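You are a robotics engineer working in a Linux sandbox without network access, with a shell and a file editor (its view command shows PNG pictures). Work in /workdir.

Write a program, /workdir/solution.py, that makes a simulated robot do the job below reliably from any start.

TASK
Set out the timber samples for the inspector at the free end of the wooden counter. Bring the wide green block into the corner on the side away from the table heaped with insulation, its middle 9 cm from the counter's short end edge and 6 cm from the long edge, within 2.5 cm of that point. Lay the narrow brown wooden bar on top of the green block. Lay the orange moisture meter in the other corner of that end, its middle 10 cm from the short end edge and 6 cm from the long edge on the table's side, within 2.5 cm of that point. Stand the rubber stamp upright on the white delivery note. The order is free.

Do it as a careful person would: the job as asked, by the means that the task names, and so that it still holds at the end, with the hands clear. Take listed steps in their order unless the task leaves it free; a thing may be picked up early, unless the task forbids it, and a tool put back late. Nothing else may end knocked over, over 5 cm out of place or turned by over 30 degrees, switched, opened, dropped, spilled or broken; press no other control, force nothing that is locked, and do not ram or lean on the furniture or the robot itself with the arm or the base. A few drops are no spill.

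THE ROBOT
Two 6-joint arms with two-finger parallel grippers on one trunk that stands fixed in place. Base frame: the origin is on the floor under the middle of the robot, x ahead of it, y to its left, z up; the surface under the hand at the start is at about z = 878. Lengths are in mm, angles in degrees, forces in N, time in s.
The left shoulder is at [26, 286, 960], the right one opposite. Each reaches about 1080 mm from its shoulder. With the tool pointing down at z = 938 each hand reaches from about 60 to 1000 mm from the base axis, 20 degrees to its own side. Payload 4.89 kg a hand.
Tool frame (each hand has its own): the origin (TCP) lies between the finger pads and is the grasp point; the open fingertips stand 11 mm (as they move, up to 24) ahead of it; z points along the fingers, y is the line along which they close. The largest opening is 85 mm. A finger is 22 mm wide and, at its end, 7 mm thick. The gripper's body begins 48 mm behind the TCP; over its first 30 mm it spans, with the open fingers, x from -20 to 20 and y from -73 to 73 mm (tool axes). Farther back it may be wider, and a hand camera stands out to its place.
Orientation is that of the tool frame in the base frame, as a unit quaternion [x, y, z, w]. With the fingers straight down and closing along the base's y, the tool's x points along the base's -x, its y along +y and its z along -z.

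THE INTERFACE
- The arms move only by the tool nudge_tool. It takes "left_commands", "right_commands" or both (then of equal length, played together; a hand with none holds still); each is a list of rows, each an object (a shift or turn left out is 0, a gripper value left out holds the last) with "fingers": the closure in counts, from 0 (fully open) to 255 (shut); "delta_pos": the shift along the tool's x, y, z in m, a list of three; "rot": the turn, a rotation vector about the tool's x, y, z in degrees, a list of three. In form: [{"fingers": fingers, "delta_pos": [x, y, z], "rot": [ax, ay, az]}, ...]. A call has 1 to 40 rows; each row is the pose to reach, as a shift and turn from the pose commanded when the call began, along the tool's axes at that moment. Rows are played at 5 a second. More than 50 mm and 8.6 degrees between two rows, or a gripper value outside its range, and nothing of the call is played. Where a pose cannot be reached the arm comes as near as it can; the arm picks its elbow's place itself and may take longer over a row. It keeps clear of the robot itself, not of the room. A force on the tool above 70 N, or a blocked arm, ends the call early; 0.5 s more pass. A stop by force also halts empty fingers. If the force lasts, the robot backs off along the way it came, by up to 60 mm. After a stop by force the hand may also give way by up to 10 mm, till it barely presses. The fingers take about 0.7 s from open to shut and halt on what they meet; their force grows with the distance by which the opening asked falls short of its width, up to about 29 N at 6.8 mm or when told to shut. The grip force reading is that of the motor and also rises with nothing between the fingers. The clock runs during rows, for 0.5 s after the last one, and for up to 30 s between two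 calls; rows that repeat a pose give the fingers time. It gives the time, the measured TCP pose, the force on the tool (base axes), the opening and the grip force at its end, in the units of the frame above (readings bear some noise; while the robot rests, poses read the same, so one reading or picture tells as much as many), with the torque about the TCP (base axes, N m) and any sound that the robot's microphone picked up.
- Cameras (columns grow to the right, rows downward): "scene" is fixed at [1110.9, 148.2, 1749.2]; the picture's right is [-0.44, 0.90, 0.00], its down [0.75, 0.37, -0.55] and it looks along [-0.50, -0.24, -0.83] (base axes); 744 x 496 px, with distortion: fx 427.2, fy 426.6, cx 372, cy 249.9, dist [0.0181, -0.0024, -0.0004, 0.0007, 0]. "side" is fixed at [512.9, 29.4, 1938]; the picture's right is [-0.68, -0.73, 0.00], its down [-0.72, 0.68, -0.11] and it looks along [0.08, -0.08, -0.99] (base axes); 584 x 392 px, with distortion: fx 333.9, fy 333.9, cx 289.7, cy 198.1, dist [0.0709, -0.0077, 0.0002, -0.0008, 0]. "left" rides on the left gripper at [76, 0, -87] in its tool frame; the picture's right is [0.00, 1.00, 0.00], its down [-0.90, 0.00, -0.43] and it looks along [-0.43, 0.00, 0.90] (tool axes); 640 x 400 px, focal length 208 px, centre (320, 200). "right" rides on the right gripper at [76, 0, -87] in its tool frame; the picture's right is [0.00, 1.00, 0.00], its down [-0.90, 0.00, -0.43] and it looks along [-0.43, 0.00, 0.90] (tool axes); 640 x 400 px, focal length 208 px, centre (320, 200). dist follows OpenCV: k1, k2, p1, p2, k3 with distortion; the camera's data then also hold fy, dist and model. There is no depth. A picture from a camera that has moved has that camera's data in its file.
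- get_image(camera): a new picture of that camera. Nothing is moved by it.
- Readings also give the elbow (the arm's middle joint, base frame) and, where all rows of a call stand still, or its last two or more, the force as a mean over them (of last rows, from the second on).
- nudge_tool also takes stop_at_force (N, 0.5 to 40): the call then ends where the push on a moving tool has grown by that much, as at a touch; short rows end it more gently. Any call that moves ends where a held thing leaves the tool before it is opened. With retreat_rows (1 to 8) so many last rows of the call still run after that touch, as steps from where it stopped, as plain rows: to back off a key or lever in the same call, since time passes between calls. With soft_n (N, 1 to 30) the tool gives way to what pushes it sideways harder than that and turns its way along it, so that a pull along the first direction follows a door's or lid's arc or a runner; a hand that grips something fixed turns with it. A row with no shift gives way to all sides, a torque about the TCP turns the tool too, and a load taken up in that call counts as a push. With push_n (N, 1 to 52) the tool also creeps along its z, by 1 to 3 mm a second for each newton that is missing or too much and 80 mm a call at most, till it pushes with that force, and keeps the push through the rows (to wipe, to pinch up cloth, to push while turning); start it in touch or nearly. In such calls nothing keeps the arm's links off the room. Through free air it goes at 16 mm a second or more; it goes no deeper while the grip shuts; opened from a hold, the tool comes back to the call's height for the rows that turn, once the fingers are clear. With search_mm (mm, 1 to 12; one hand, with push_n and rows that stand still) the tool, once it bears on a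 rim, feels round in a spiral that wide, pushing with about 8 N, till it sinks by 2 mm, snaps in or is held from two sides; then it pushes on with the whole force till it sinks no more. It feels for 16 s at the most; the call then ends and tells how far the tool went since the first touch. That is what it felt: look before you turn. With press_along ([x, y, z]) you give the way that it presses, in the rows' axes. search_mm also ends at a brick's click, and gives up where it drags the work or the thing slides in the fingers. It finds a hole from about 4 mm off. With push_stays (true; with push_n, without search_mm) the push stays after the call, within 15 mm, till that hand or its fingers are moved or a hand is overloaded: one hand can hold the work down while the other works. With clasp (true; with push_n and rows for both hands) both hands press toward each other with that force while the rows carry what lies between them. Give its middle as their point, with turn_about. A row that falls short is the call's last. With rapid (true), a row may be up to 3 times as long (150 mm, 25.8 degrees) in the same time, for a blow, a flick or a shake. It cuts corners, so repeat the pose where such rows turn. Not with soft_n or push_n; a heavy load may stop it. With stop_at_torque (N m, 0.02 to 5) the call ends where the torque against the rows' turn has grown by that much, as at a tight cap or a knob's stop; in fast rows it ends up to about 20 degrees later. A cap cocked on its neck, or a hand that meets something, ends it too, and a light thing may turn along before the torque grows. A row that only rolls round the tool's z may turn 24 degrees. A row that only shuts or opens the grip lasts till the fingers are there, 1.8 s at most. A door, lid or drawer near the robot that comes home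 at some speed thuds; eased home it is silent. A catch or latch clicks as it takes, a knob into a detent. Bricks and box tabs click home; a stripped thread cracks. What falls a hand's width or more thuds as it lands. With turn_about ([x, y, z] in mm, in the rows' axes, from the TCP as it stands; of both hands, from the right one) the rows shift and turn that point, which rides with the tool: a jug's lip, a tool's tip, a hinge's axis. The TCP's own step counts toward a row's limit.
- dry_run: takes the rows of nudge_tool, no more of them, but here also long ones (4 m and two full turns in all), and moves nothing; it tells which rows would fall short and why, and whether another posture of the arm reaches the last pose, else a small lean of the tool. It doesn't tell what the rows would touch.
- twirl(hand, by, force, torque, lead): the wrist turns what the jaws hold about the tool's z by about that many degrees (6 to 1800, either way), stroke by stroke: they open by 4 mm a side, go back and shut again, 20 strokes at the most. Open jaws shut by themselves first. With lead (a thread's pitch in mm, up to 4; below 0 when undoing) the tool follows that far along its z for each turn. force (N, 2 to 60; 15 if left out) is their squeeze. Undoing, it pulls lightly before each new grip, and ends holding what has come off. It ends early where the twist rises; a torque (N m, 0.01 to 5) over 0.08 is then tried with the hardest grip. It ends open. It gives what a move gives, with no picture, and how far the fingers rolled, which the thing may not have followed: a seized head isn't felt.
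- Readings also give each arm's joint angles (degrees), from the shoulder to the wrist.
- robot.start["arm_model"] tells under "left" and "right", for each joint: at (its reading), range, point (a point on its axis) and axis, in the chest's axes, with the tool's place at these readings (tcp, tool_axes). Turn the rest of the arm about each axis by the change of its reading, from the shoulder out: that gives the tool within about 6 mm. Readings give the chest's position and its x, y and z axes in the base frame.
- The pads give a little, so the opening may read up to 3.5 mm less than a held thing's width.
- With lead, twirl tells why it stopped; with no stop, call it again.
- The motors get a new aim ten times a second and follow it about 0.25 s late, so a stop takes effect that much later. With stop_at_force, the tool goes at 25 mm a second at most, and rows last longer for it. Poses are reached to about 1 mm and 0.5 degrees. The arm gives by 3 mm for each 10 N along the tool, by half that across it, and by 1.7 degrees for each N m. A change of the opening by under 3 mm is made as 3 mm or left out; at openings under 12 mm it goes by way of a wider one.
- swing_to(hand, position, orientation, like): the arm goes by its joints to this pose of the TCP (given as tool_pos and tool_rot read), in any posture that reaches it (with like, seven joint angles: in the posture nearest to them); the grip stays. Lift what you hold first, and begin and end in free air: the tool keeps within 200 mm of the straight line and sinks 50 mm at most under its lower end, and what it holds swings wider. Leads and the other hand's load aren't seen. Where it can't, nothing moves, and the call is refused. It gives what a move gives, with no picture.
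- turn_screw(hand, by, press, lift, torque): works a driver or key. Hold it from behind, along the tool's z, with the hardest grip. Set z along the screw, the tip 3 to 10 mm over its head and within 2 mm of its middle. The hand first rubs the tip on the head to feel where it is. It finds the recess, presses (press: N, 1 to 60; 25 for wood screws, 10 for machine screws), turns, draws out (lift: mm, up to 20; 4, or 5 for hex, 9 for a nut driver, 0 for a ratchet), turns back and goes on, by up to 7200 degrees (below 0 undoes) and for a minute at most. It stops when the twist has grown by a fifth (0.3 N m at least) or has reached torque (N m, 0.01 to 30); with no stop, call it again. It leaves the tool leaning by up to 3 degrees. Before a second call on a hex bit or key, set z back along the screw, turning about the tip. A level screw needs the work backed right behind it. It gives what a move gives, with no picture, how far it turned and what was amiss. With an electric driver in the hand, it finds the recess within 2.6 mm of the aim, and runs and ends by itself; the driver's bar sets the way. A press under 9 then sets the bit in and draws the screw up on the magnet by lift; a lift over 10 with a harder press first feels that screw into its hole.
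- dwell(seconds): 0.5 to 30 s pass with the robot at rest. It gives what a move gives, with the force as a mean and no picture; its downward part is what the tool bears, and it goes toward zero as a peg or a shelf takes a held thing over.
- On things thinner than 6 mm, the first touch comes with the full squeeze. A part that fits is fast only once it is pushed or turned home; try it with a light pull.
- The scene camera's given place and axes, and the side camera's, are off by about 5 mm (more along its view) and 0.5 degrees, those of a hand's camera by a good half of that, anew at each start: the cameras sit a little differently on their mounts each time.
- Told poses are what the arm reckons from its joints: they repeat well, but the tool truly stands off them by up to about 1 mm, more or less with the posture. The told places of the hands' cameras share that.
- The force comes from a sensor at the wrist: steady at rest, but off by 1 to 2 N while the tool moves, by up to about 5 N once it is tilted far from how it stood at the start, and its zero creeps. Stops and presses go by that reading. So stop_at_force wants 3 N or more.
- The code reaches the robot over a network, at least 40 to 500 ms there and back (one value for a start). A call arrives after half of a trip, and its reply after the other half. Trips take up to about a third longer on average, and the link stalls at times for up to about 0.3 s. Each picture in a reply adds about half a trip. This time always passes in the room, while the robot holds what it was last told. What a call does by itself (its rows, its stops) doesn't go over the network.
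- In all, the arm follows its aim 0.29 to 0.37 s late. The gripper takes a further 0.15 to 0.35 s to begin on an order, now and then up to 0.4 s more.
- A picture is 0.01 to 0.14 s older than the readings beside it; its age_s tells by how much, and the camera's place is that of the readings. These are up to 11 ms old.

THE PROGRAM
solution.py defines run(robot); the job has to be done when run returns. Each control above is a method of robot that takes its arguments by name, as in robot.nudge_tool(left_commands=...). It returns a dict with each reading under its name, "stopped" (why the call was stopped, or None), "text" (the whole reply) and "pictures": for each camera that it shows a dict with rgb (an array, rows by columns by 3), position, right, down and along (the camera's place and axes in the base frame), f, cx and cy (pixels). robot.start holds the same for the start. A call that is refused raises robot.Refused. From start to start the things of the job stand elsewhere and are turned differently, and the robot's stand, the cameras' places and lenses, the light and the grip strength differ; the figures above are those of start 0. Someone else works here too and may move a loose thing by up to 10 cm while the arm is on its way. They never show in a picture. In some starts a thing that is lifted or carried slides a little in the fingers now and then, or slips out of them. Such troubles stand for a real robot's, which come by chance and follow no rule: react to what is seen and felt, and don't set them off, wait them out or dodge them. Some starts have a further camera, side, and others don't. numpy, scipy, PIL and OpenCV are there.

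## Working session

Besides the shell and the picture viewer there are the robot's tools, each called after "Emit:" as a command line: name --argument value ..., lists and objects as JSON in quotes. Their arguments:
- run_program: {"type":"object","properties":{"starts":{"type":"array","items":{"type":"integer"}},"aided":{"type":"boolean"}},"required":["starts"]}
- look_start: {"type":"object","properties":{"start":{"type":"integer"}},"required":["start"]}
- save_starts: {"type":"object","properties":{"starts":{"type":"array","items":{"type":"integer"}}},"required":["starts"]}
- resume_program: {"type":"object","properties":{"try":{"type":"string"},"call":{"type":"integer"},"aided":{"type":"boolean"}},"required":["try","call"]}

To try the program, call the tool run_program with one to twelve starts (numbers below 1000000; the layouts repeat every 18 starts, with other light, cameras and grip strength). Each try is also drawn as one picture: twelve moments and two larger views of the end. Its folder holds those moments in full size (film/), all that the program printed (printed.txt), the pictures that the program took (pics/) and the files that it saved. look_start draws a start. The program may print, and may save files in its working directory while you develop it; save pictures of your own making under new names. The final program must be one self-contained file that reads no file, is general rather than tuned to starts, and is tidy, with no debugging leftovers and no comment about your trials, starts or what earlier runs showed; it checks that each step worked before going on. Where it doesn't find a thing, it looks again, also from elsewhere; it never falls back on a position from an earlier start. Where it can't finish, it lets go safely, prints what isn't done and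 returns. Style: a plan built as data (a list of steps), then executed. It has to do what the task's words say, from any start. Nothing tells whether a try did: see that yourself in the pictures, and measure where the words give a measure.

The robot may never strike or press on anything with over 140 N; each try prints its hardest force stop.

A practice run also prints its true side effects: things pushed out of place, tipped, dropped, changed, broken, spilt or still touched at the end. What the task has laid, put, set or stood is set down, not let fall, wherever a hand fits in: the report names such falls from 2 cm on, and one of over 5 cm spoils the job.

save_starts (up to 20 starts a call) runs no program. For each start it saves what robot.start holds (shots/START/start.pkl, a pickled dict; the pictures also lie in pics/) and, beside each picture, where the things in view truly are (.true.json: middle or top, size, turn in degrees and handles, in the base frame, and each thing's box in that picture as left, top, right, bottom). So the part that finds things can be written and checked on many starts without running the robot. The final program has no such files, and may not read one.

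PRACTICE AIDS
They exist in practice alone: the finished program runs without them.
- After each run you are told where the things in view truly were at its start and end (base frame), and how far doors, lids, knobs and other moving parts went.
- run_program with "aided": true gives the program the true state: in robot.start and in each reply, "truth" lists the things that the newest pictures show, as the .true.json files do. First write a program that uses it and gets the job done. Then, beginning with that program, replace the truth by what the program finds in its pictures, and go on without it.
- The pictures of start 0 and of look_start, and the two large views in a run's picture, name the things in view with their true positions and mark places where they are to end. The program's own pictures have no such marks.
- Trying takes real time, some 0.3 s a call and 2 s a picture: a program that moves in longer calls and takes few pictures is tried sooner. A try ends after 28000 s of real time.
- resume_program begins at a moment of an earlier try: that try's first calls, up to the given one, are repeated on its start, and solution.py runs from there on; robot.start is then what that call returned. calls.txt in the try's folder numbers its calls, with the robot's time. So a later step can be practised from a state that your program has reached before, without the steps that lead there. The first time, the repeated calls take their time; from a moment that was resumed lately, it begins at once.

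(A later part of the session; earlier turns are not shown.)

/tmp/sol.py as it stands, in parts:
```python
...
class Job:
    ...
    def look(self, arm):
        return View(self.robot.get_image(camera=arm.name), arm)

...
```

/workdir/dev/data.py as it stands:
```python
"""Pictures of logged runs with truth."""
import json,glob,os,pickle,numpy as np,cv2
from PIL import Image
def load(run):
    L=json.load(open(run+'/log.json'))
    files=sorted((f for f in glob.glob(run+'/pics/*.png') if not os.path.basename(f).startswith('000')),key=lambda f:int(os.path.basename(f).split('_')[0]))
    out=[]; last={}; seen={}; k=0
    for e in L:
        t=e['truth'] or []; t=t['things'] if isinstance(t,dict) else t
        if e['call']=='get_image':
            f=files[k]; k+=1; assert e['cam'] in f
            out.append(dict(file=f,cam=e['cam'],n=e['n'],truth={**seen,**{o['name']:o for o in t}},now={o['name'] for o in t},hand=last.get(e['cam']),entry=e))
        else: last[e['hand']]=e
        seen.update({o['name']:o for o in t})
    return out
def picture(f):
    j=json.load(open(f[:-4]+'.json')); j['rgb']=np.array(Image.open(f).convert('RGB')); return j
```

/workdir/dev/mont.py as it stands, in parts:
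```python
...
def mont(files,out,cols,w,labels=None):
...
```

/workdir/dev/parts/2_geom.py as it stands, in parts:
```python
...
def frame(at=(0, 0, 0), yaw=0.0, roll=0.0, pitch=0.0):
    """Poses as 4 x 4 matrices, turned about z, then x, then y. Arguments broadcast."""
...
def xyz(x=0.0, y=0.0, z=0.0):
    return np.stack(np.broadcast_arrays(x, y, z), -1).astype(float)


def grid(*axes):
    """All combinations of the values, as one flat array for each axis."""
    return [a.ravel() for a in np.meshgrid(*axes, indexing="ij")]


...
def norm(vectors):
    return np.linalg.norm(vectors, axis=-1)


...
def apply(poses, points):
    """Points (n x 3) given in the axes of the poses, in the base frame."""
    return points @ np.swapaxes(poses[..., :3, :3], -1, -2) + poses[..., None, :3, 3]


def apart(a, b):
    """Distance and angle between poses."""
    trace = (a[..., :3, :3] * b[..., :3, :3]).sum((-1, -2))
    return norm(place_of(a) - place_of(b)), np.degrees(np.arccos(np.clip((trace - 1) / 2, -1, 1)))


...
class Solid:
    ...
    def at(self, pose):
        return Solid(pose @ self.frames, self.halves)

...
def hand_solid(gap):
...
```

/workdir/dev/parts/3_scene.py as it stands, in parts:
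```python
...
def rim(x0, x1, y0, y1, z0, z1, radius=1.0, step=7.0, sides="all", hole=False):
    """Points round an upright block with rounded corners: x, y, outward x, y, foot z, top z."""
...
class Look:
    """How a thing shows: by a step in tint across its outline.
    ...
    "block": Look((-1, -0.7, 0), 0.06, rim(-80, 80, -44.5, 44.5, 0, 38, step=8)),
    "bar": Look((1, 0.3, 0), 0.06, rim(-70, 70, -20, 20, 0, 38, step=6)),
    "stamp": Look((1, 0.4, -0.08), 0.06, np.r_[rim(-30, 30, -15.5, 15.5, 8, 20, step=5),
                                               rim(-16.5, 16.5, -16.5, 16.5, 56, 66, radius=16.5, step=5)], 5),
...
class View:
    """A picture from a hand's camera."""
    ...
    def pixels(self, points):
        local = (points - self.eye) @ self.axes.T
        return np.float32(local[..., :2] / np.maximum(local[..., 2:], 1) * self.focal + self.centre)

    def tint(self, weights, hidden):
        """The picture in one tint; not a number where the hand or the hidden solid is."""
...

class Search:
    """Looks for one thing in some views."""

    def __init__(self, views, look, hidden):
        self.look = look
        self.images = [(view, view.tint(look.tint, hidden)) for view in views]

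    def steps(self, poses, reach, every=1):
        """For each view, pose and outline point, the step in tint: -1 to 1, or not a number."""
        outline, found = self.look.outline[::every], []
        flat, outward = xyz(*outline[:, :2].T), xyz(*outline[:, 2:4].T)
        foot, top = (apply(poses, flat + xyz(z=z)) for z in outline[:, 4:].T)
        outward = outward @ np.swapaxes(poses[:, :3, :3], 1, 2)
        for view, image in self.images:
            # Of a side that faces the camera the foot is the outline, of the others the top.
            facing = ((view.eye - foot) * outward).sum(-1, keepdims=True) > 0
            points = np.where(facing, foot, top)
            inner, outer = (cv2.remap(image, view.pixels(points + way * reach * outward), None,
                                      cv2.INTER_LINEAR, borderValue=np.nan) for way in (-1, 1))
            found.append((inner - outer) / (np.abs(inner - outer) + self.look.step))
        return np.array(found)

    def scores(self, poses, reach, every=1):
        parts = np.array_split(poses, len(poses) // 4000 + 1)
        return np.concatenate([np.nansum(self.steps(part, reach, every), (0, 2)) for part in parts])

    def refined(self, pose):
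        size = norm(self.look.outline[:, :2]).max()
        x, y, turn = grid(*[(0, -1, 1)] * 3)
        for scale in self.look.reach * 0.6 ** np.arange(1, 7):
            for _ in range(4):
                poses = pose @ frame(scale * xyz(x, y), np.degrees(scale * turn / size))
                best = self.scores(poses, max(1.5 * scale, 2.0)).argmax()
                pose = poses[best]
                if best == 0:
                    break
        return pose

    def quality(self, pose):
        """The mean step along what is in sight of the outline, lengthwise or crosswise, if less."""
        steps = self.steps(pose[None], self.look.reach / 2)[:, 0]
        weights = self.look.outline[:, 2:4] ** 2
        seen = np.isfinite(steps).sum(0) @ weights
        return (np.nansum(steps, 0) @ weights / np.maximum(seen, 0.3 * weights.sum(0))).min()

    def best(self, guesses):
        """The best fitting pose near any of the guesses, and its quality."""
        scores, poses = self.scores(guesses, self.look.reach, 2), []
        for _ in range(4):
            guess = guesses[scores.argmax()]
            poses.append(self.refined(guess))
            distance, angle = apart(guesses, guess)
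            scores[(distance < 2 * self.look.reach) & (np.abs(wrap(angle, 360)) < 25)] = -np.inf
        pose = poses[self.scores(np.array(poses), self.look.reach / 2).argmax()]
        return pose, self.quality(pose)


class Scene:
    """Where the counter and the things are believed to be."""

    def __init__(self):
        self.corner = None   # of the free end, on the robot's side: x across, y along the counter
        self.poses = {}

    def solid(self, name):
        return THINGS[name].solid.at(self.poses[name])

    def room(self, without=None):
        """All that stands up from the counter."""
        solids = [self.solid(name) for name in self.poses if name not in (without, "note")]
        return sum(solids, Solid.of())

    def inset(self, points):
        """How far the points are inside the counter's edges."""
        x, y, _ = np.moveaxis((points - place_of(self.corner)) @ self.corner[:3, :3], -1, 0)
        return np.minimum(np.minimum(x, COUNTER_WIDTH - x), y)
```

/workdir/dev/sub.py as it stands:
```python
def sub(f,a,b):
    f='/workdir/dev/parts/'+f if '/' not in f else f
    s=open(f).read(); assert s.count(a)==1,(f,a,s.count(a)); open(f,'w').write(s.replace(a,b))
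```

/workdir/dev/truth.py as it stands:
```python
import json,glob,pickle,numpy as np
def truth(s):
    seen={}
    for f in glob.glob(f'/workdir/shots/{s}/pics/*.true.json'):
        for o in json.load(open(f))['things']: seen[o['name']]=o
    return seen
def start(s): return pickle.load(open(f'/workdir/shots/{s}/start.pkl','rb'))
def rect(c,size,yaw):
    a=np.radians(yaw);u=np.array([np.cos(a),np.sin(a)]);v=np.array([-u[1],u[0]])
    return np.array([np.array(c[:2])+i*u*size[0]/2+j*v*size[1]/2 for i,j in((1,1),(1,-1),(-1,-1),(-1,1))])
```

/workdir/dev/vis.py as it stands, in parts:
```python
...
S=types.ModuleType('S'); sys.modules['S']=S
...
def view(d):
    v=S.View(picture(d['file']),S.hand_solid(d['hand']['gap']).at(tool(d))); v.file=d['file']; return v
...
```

View /workdir/dev/m1.png

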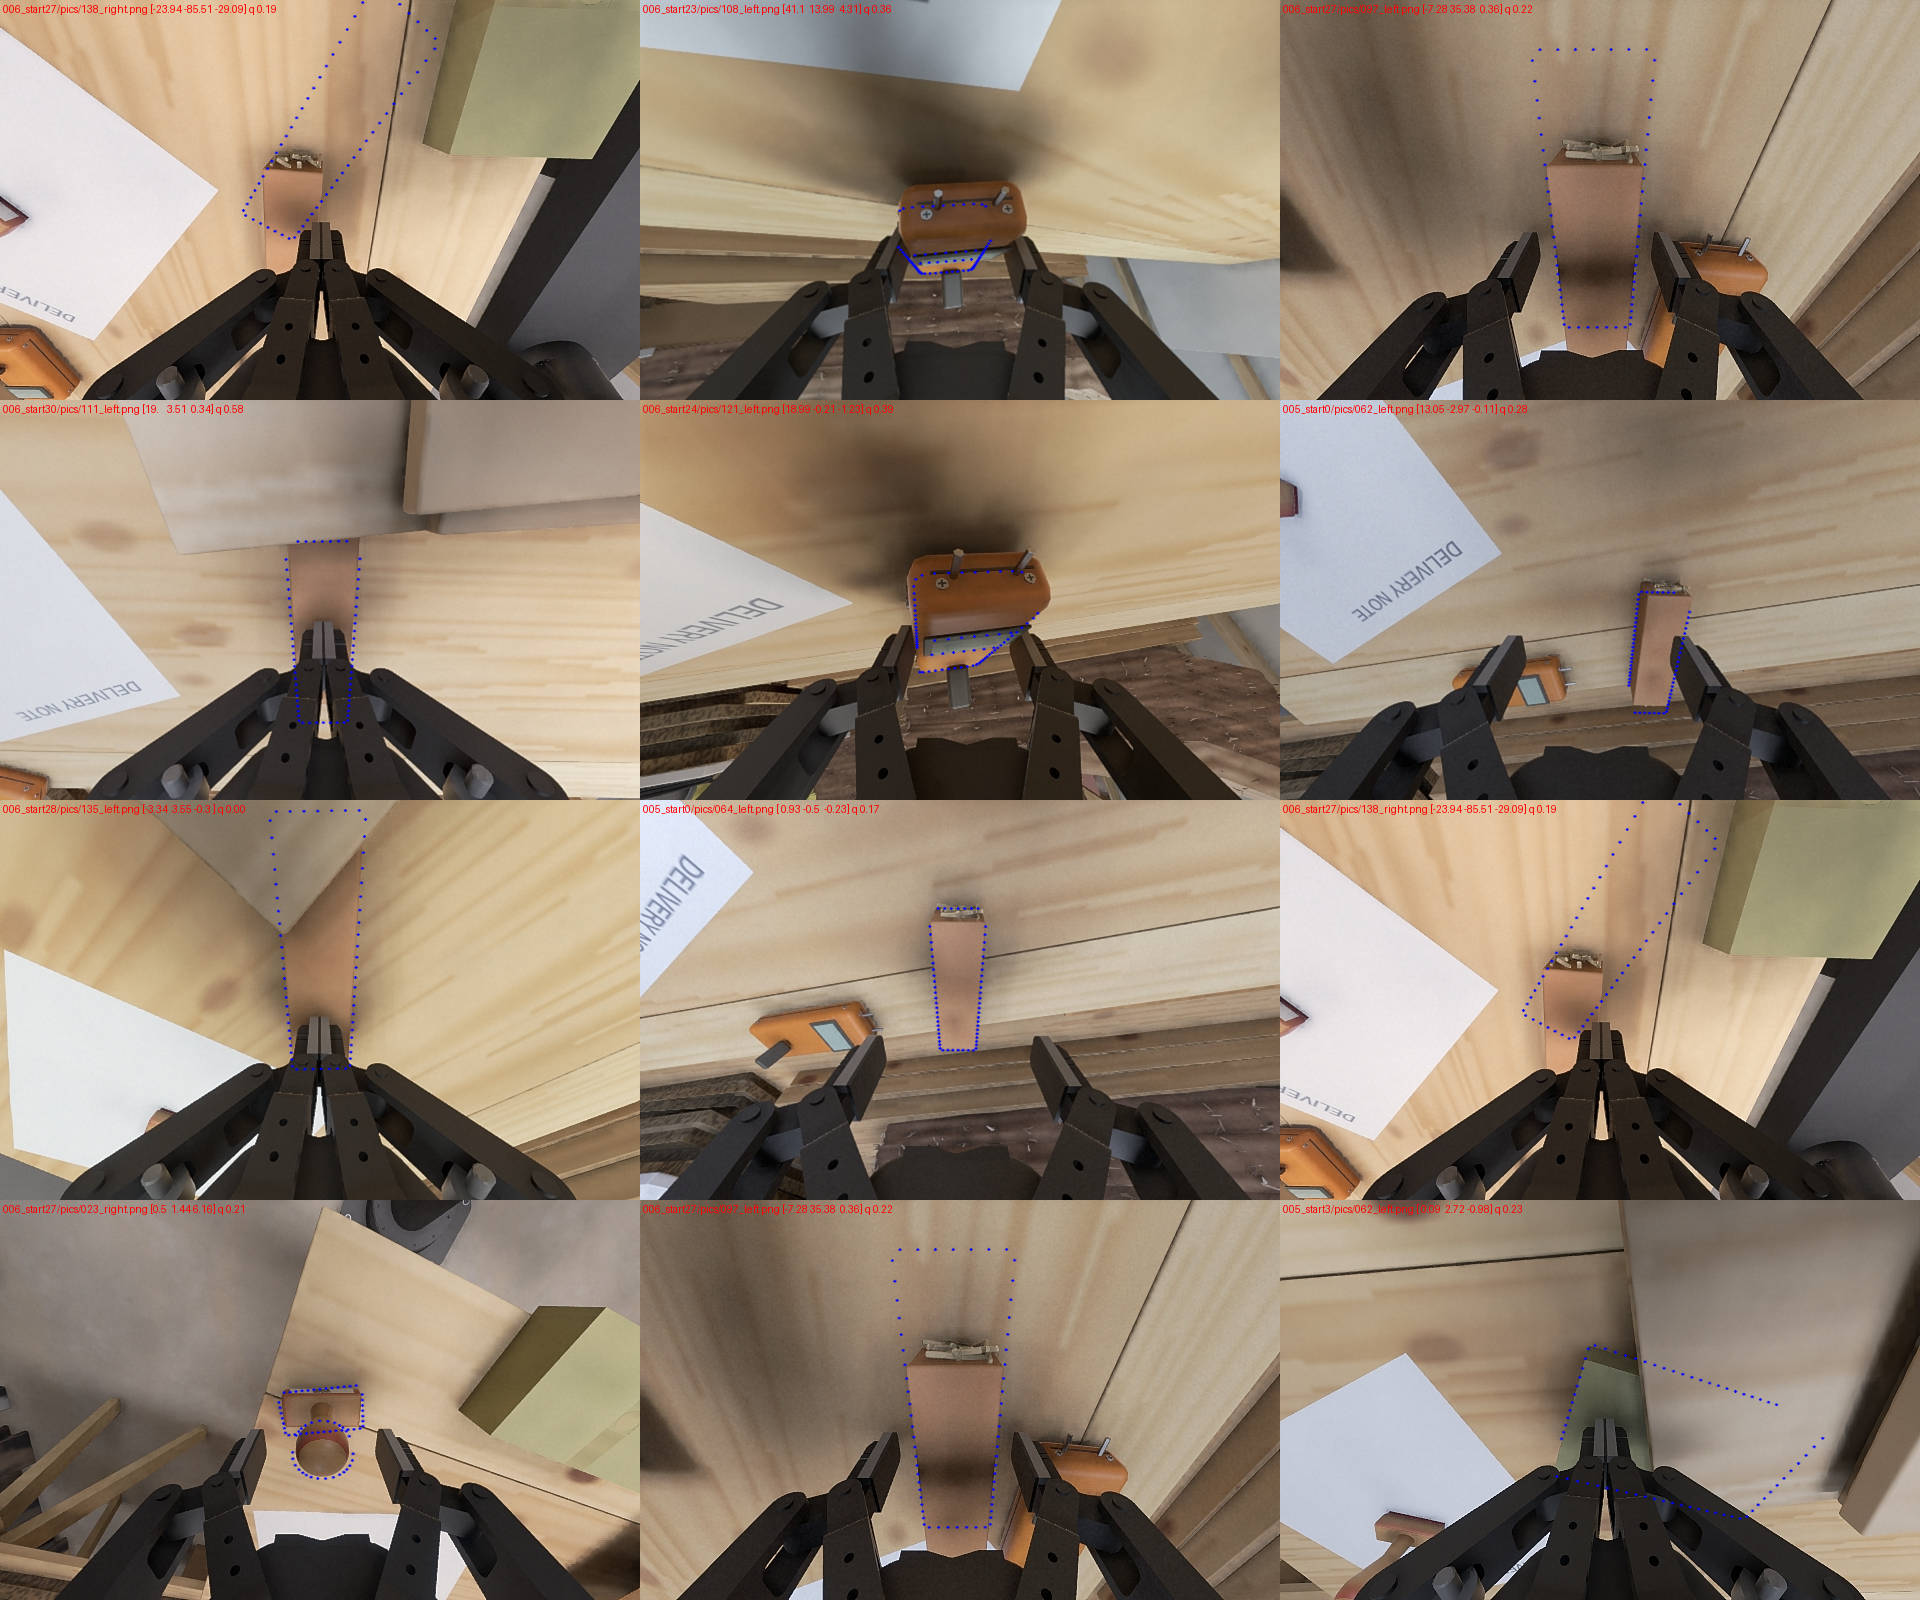

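View /workdir/dev/m2.png

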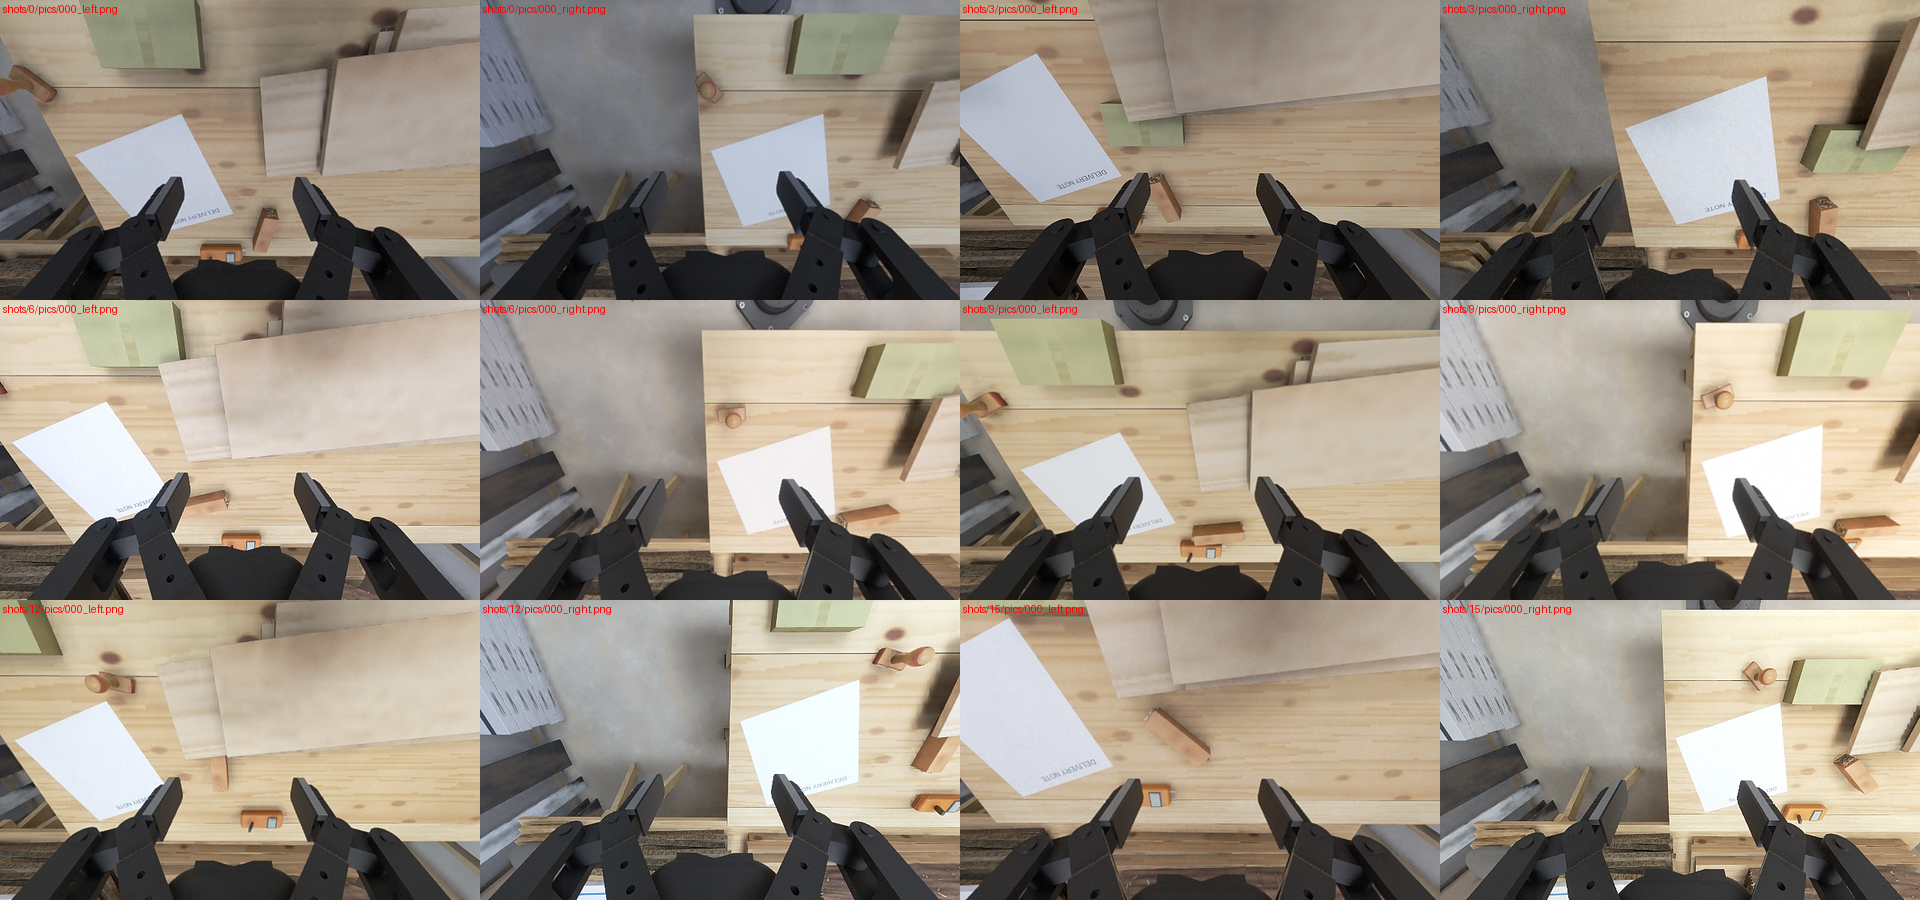

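```bash
cd /workdir; cat > /tmp/a.py <<'E'
from vis import *
import pickle
R=pickle.load(open('/tmp/track.pkl','rb'))
R=[a for a in R if a['n']=='bar']
ims=[]
for a in R[::3][:32]:
    v=view(a['d']); im=picture(a['file'])['rgb']
    # splinter end guess: show both ends
    row=[]
    for sx in (-70,70):
        u=v.pixels(S.apply(a['t'],np.array([[sx,0,19.]])))[0]
        row.append(cv2.getRectSubPix(im,(110,90),tuple(map(float,np.clip(u,0,640)))))
    ims.append(np.hstack(row))
mont(ims,'dev/m2.png',6,330)
E
dev/py /tmp/a.py
```

```text
(no output)
```

View /workdir/dev/m2.png

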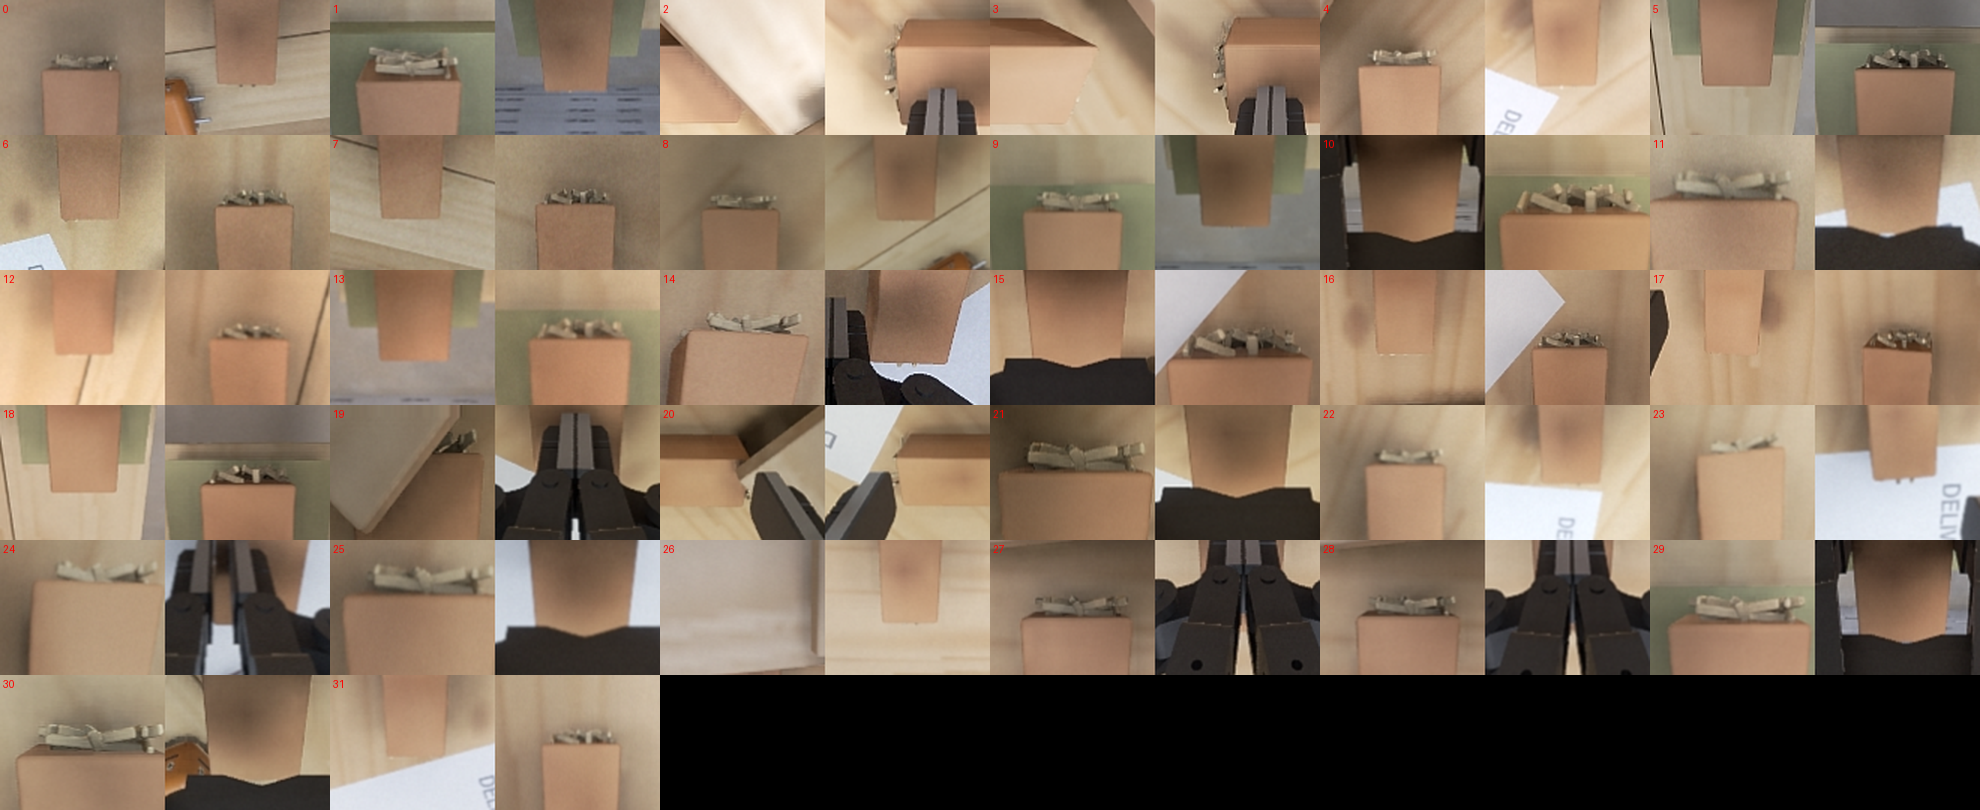

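```bash
cd /workdir; cat > /tmp/e.py <<'E'
from sub import sub
f='3_scene.py'
sub(f,'''    "bar": Look((1, 0.3, 0), 0.06, rim(-70, 70, -20, 20, 0, 38, step=6)),
''','''    # Its ends are splintered and pale, all but their upper edges.
    "bar": Look((1, 0.3, 0), 0.06, np.r_[rim(-70, 70, -20, 20, 0, 38, sides="y0 y1"),
                                         rim(-70, 70, -20, 20, 32, 38, step=4, sides="x0 x1")]),
''')
s=open('dev/parts/3_scene.py').read()
a=s.index('class Search'); b=s.index('class Scene')
s=s[:a]+'''class Search:
    """Looks for one thing in some views. Of equal fits, it takes the one nearest to the expected."""

    def __init__(self, views, look, hidden, expected=None):
        self.look, self.expected = look, expected
        self.images = [(view, view.tint(look.tint, hidden)) for view in views]

    def steps(self, poses, reach, every=1):
        """For each view, pose and outline point, the step in tint: -1 to 1, or not a number."""
        outline, found = self.look.outline[::every], []
        flat, outward = xyz(*outline[:, :2].T), xyz(*outline[:, 2:4].T)
        foot, top = (apply(poses, flat + xyz(z=z)) for z in outline[:, 4:].T)
        outward = outward @ np.swapaxes(poses[:, :3, :3], 1, 2)
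        for view, image in self.images:
            # Of a side that faces the camera the foot is the outline, of the others the top.
            facing = ((view.eye - foot) * outward).sum(-1, keepdims=True) > 0
            points = np.where(facing, foot, top)
            across = 0.8 * reach * (outward + np.where(facing, -1, 1) * poses[:, None, :3, 2])
            inner, outer = (cv2.remap(image, view.pixels(points + way * across), None,
                                      cv2.INTER_LINEAR, borderValue=np.nan) for way in (-1, 1))
            found.append((inner - outer) / (np.abs(inner - outer) + self.look.step))
        return np.array(found)

    def scores(self, poses, reach, every=1):
        """Each outline point in sight speaks for the pose if it shows a clear step, else against it."""
        scores = np.concatenate([np.nansum(self.steps(part, reach, every) - BIAS, (0, 2))
                                 for part in np.array_split(poses, len(poses) // 4000 + 1)])
        if self.expected is not None:
            scores -= np.minimum(apart(poses, self.expected)[0] / 20, 1.5) / every
        return scores

    def refined(self, pose):
        size = norm(self.look.outline[:, :2]).max()
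        x, y, turn = grid(*[(0, -1, 1)] * 3)
        for scale in self.look.reach * 0.6 ** np.arange(1, 7):
            for _ in range(4):
                poses = pose @ frame(scale * xyz(x, y), np.degrees(scale * turn / size))
                best = self.scores(poses, max(1.5 * scale, 2.0)).argmax()
                pose = poses[best]
                if best == 0:
                    break
        return pose

    def quality(self, pose):
        """The mean step along what is in sight of the outline, lengthwise or crosswise, if less."""
        steps = self.steps(pose[None], self.look.reach / 2)[:, 0]
        weights = self.look.outline[:, 2:4] ** 2
        seen = np.isfinite(steps).sum(0) @ weights
        return (np.nansum(steps, 0) @ weights / np.maximum(seen, 0.3 * weights.sum(0))).min()

    def best(self, guesses):
        """The best fitting pose near any of the guesses, and its quality."""
        scores, poses = self.scores(guesses, self.look.reach, 2), []
        for _ in range(4):
            guess = guesses[scores.argmax()]
            poses.append(self.refined(guess))
            distance, angle = apart(guesses, guess)
            scores[(distance < 2 * self.look.reach) & (angle < 25)] = -np.inf
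        pose = poses[self.scores(np.array(poses), self.look.reach / 2).argmax()]
        return pose, self.quality(pose)


BIAS = 0.2


'''+s[b:]
open('dev/parts/3_scene.py','w').write(s)
E
dev/py /tmp/e.py; dev/py dev/t_track.py 'runs/00[56]_*'
```

```text
stamp 60 err [2.22 4.   6.3  7.38] yaw [1.29 3.19 5.29] q [0.31 0.35 0.51 0.58] false [0.14 0.28 0.34 0.42] t 0.11 bias [-0.53  0.26  0.  ]
bar 97 err [ 2.78  5.35 11.05 13.42] yaw [0.37 1.15 2.19] q [0.06 0.31 0.43 0.59] false [0.12 0.27 0.32 0.36] t 0.07 bias [-0.12  0.93  0.  ]
meter 91 err [ 3.54  5.52 13.04 43.27] yaw [0.34 1.7  6.47] q [0.26 0.3  0.42 0.62] false [0.08 0.23 0.32 0.36] t 0.08 bias [-1.54  0.7   0.61]
block 188 err [2.98 4.79 6.53 7.15] yaw [0.31 0.79 2.43] q [0.23 0.39 0.62 0.67] false [0.05 0.19 0.31 0.4 ] t 0.07 bias [-0.09  1.12  0.  ]
```

View /workdir/dev/m1.png

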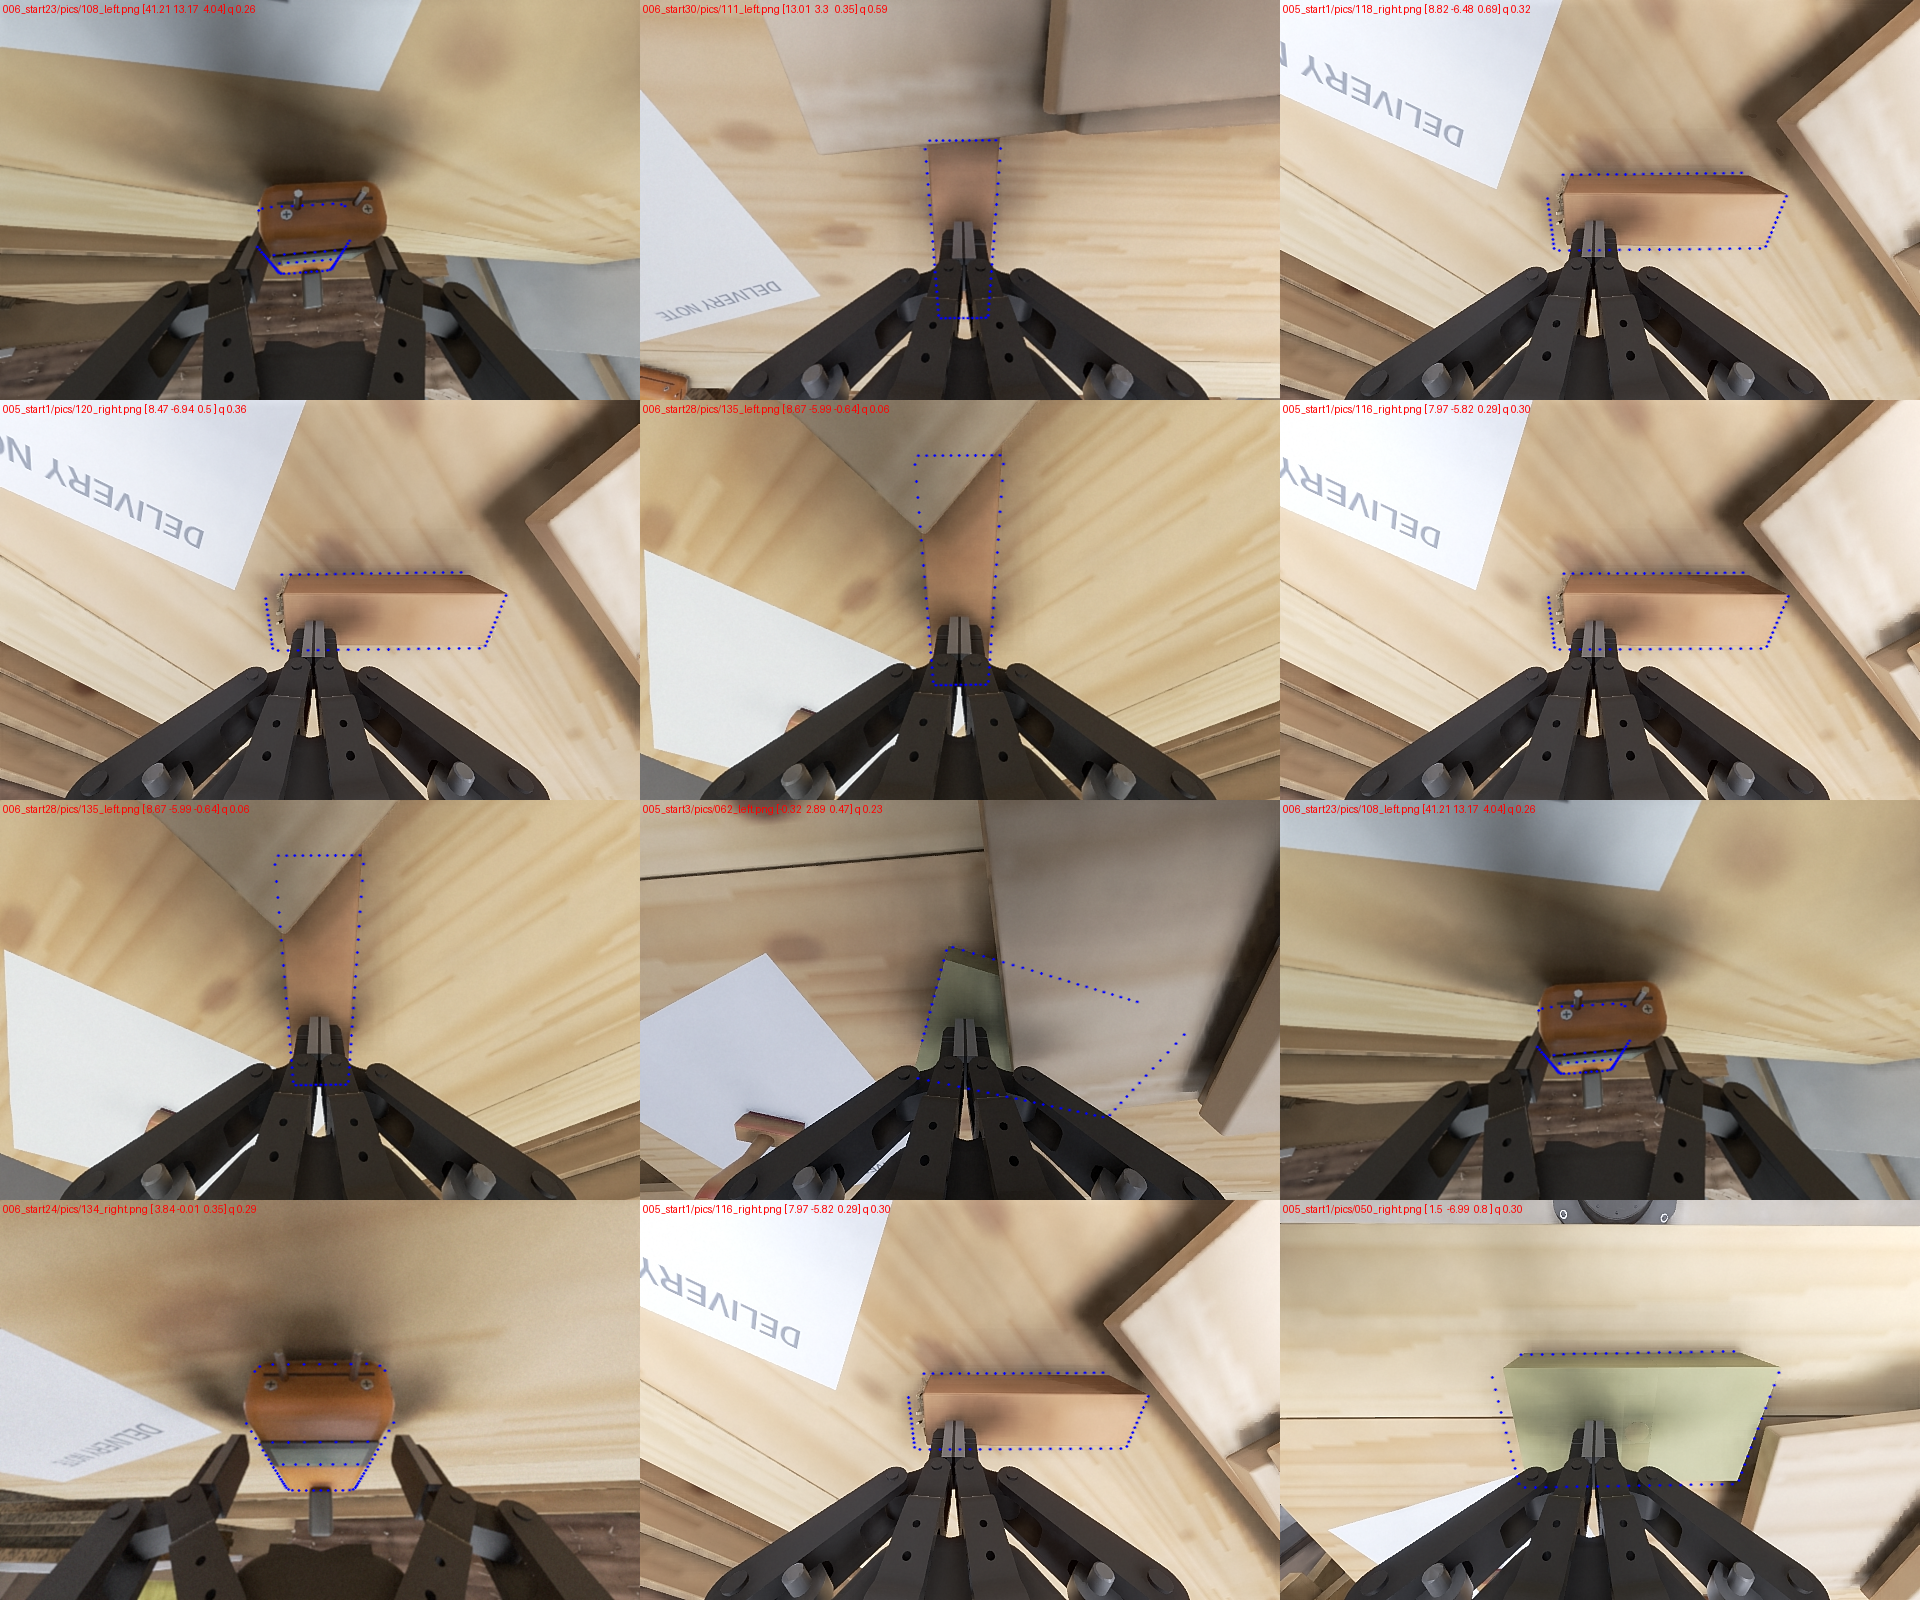

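```bash
cd /workdir; cat > /tmp/a.py <<'E'
from vis import *
import truth as T
ims=[]
for s in (0,1,3,6,9,12):
  for c in ('left',):
    st=T.start(s); p=st['pictures'][c]
    tool=S.frame(st[c+'_tool_pos']); tool[:3,:3]=S.Rotation.from_quat(st[c+'_tool_rot']).as_matrix()
    v=S.View(p,S.hand_solid(85).at(tool)); im=cv2.resize(p['rgb'][215:335,170:470],None,fx=3,fy=3,interpolation=cv2.INTER_CUBIC)
    im=(255*(im/255.)**0.6).astype(np.uint8)
    for sy in(-1,1):
      P=np.array([[x,sy*y,z] for x in(-11,11) for y in(42.5,49.5) for z in (11,-26)])
      for u in v.pixels(S.apply(tool,P)): cv2.circle(im,tuple(np.int32((u-(170,215)+.5)*3)),2,(255,0,0),-1)
    ims.append(im)
mont(ims,'dev/m2.png',2,900)
print(p.keys(),p['f'],p['cx'])
E
dev/py /tmp/a.py
```

```text
dict_keys(['position', 'right', 'down', 'along', 'f', 'cx', 'cy', 'age_s', 'rgb']) 207.6 320.0
```

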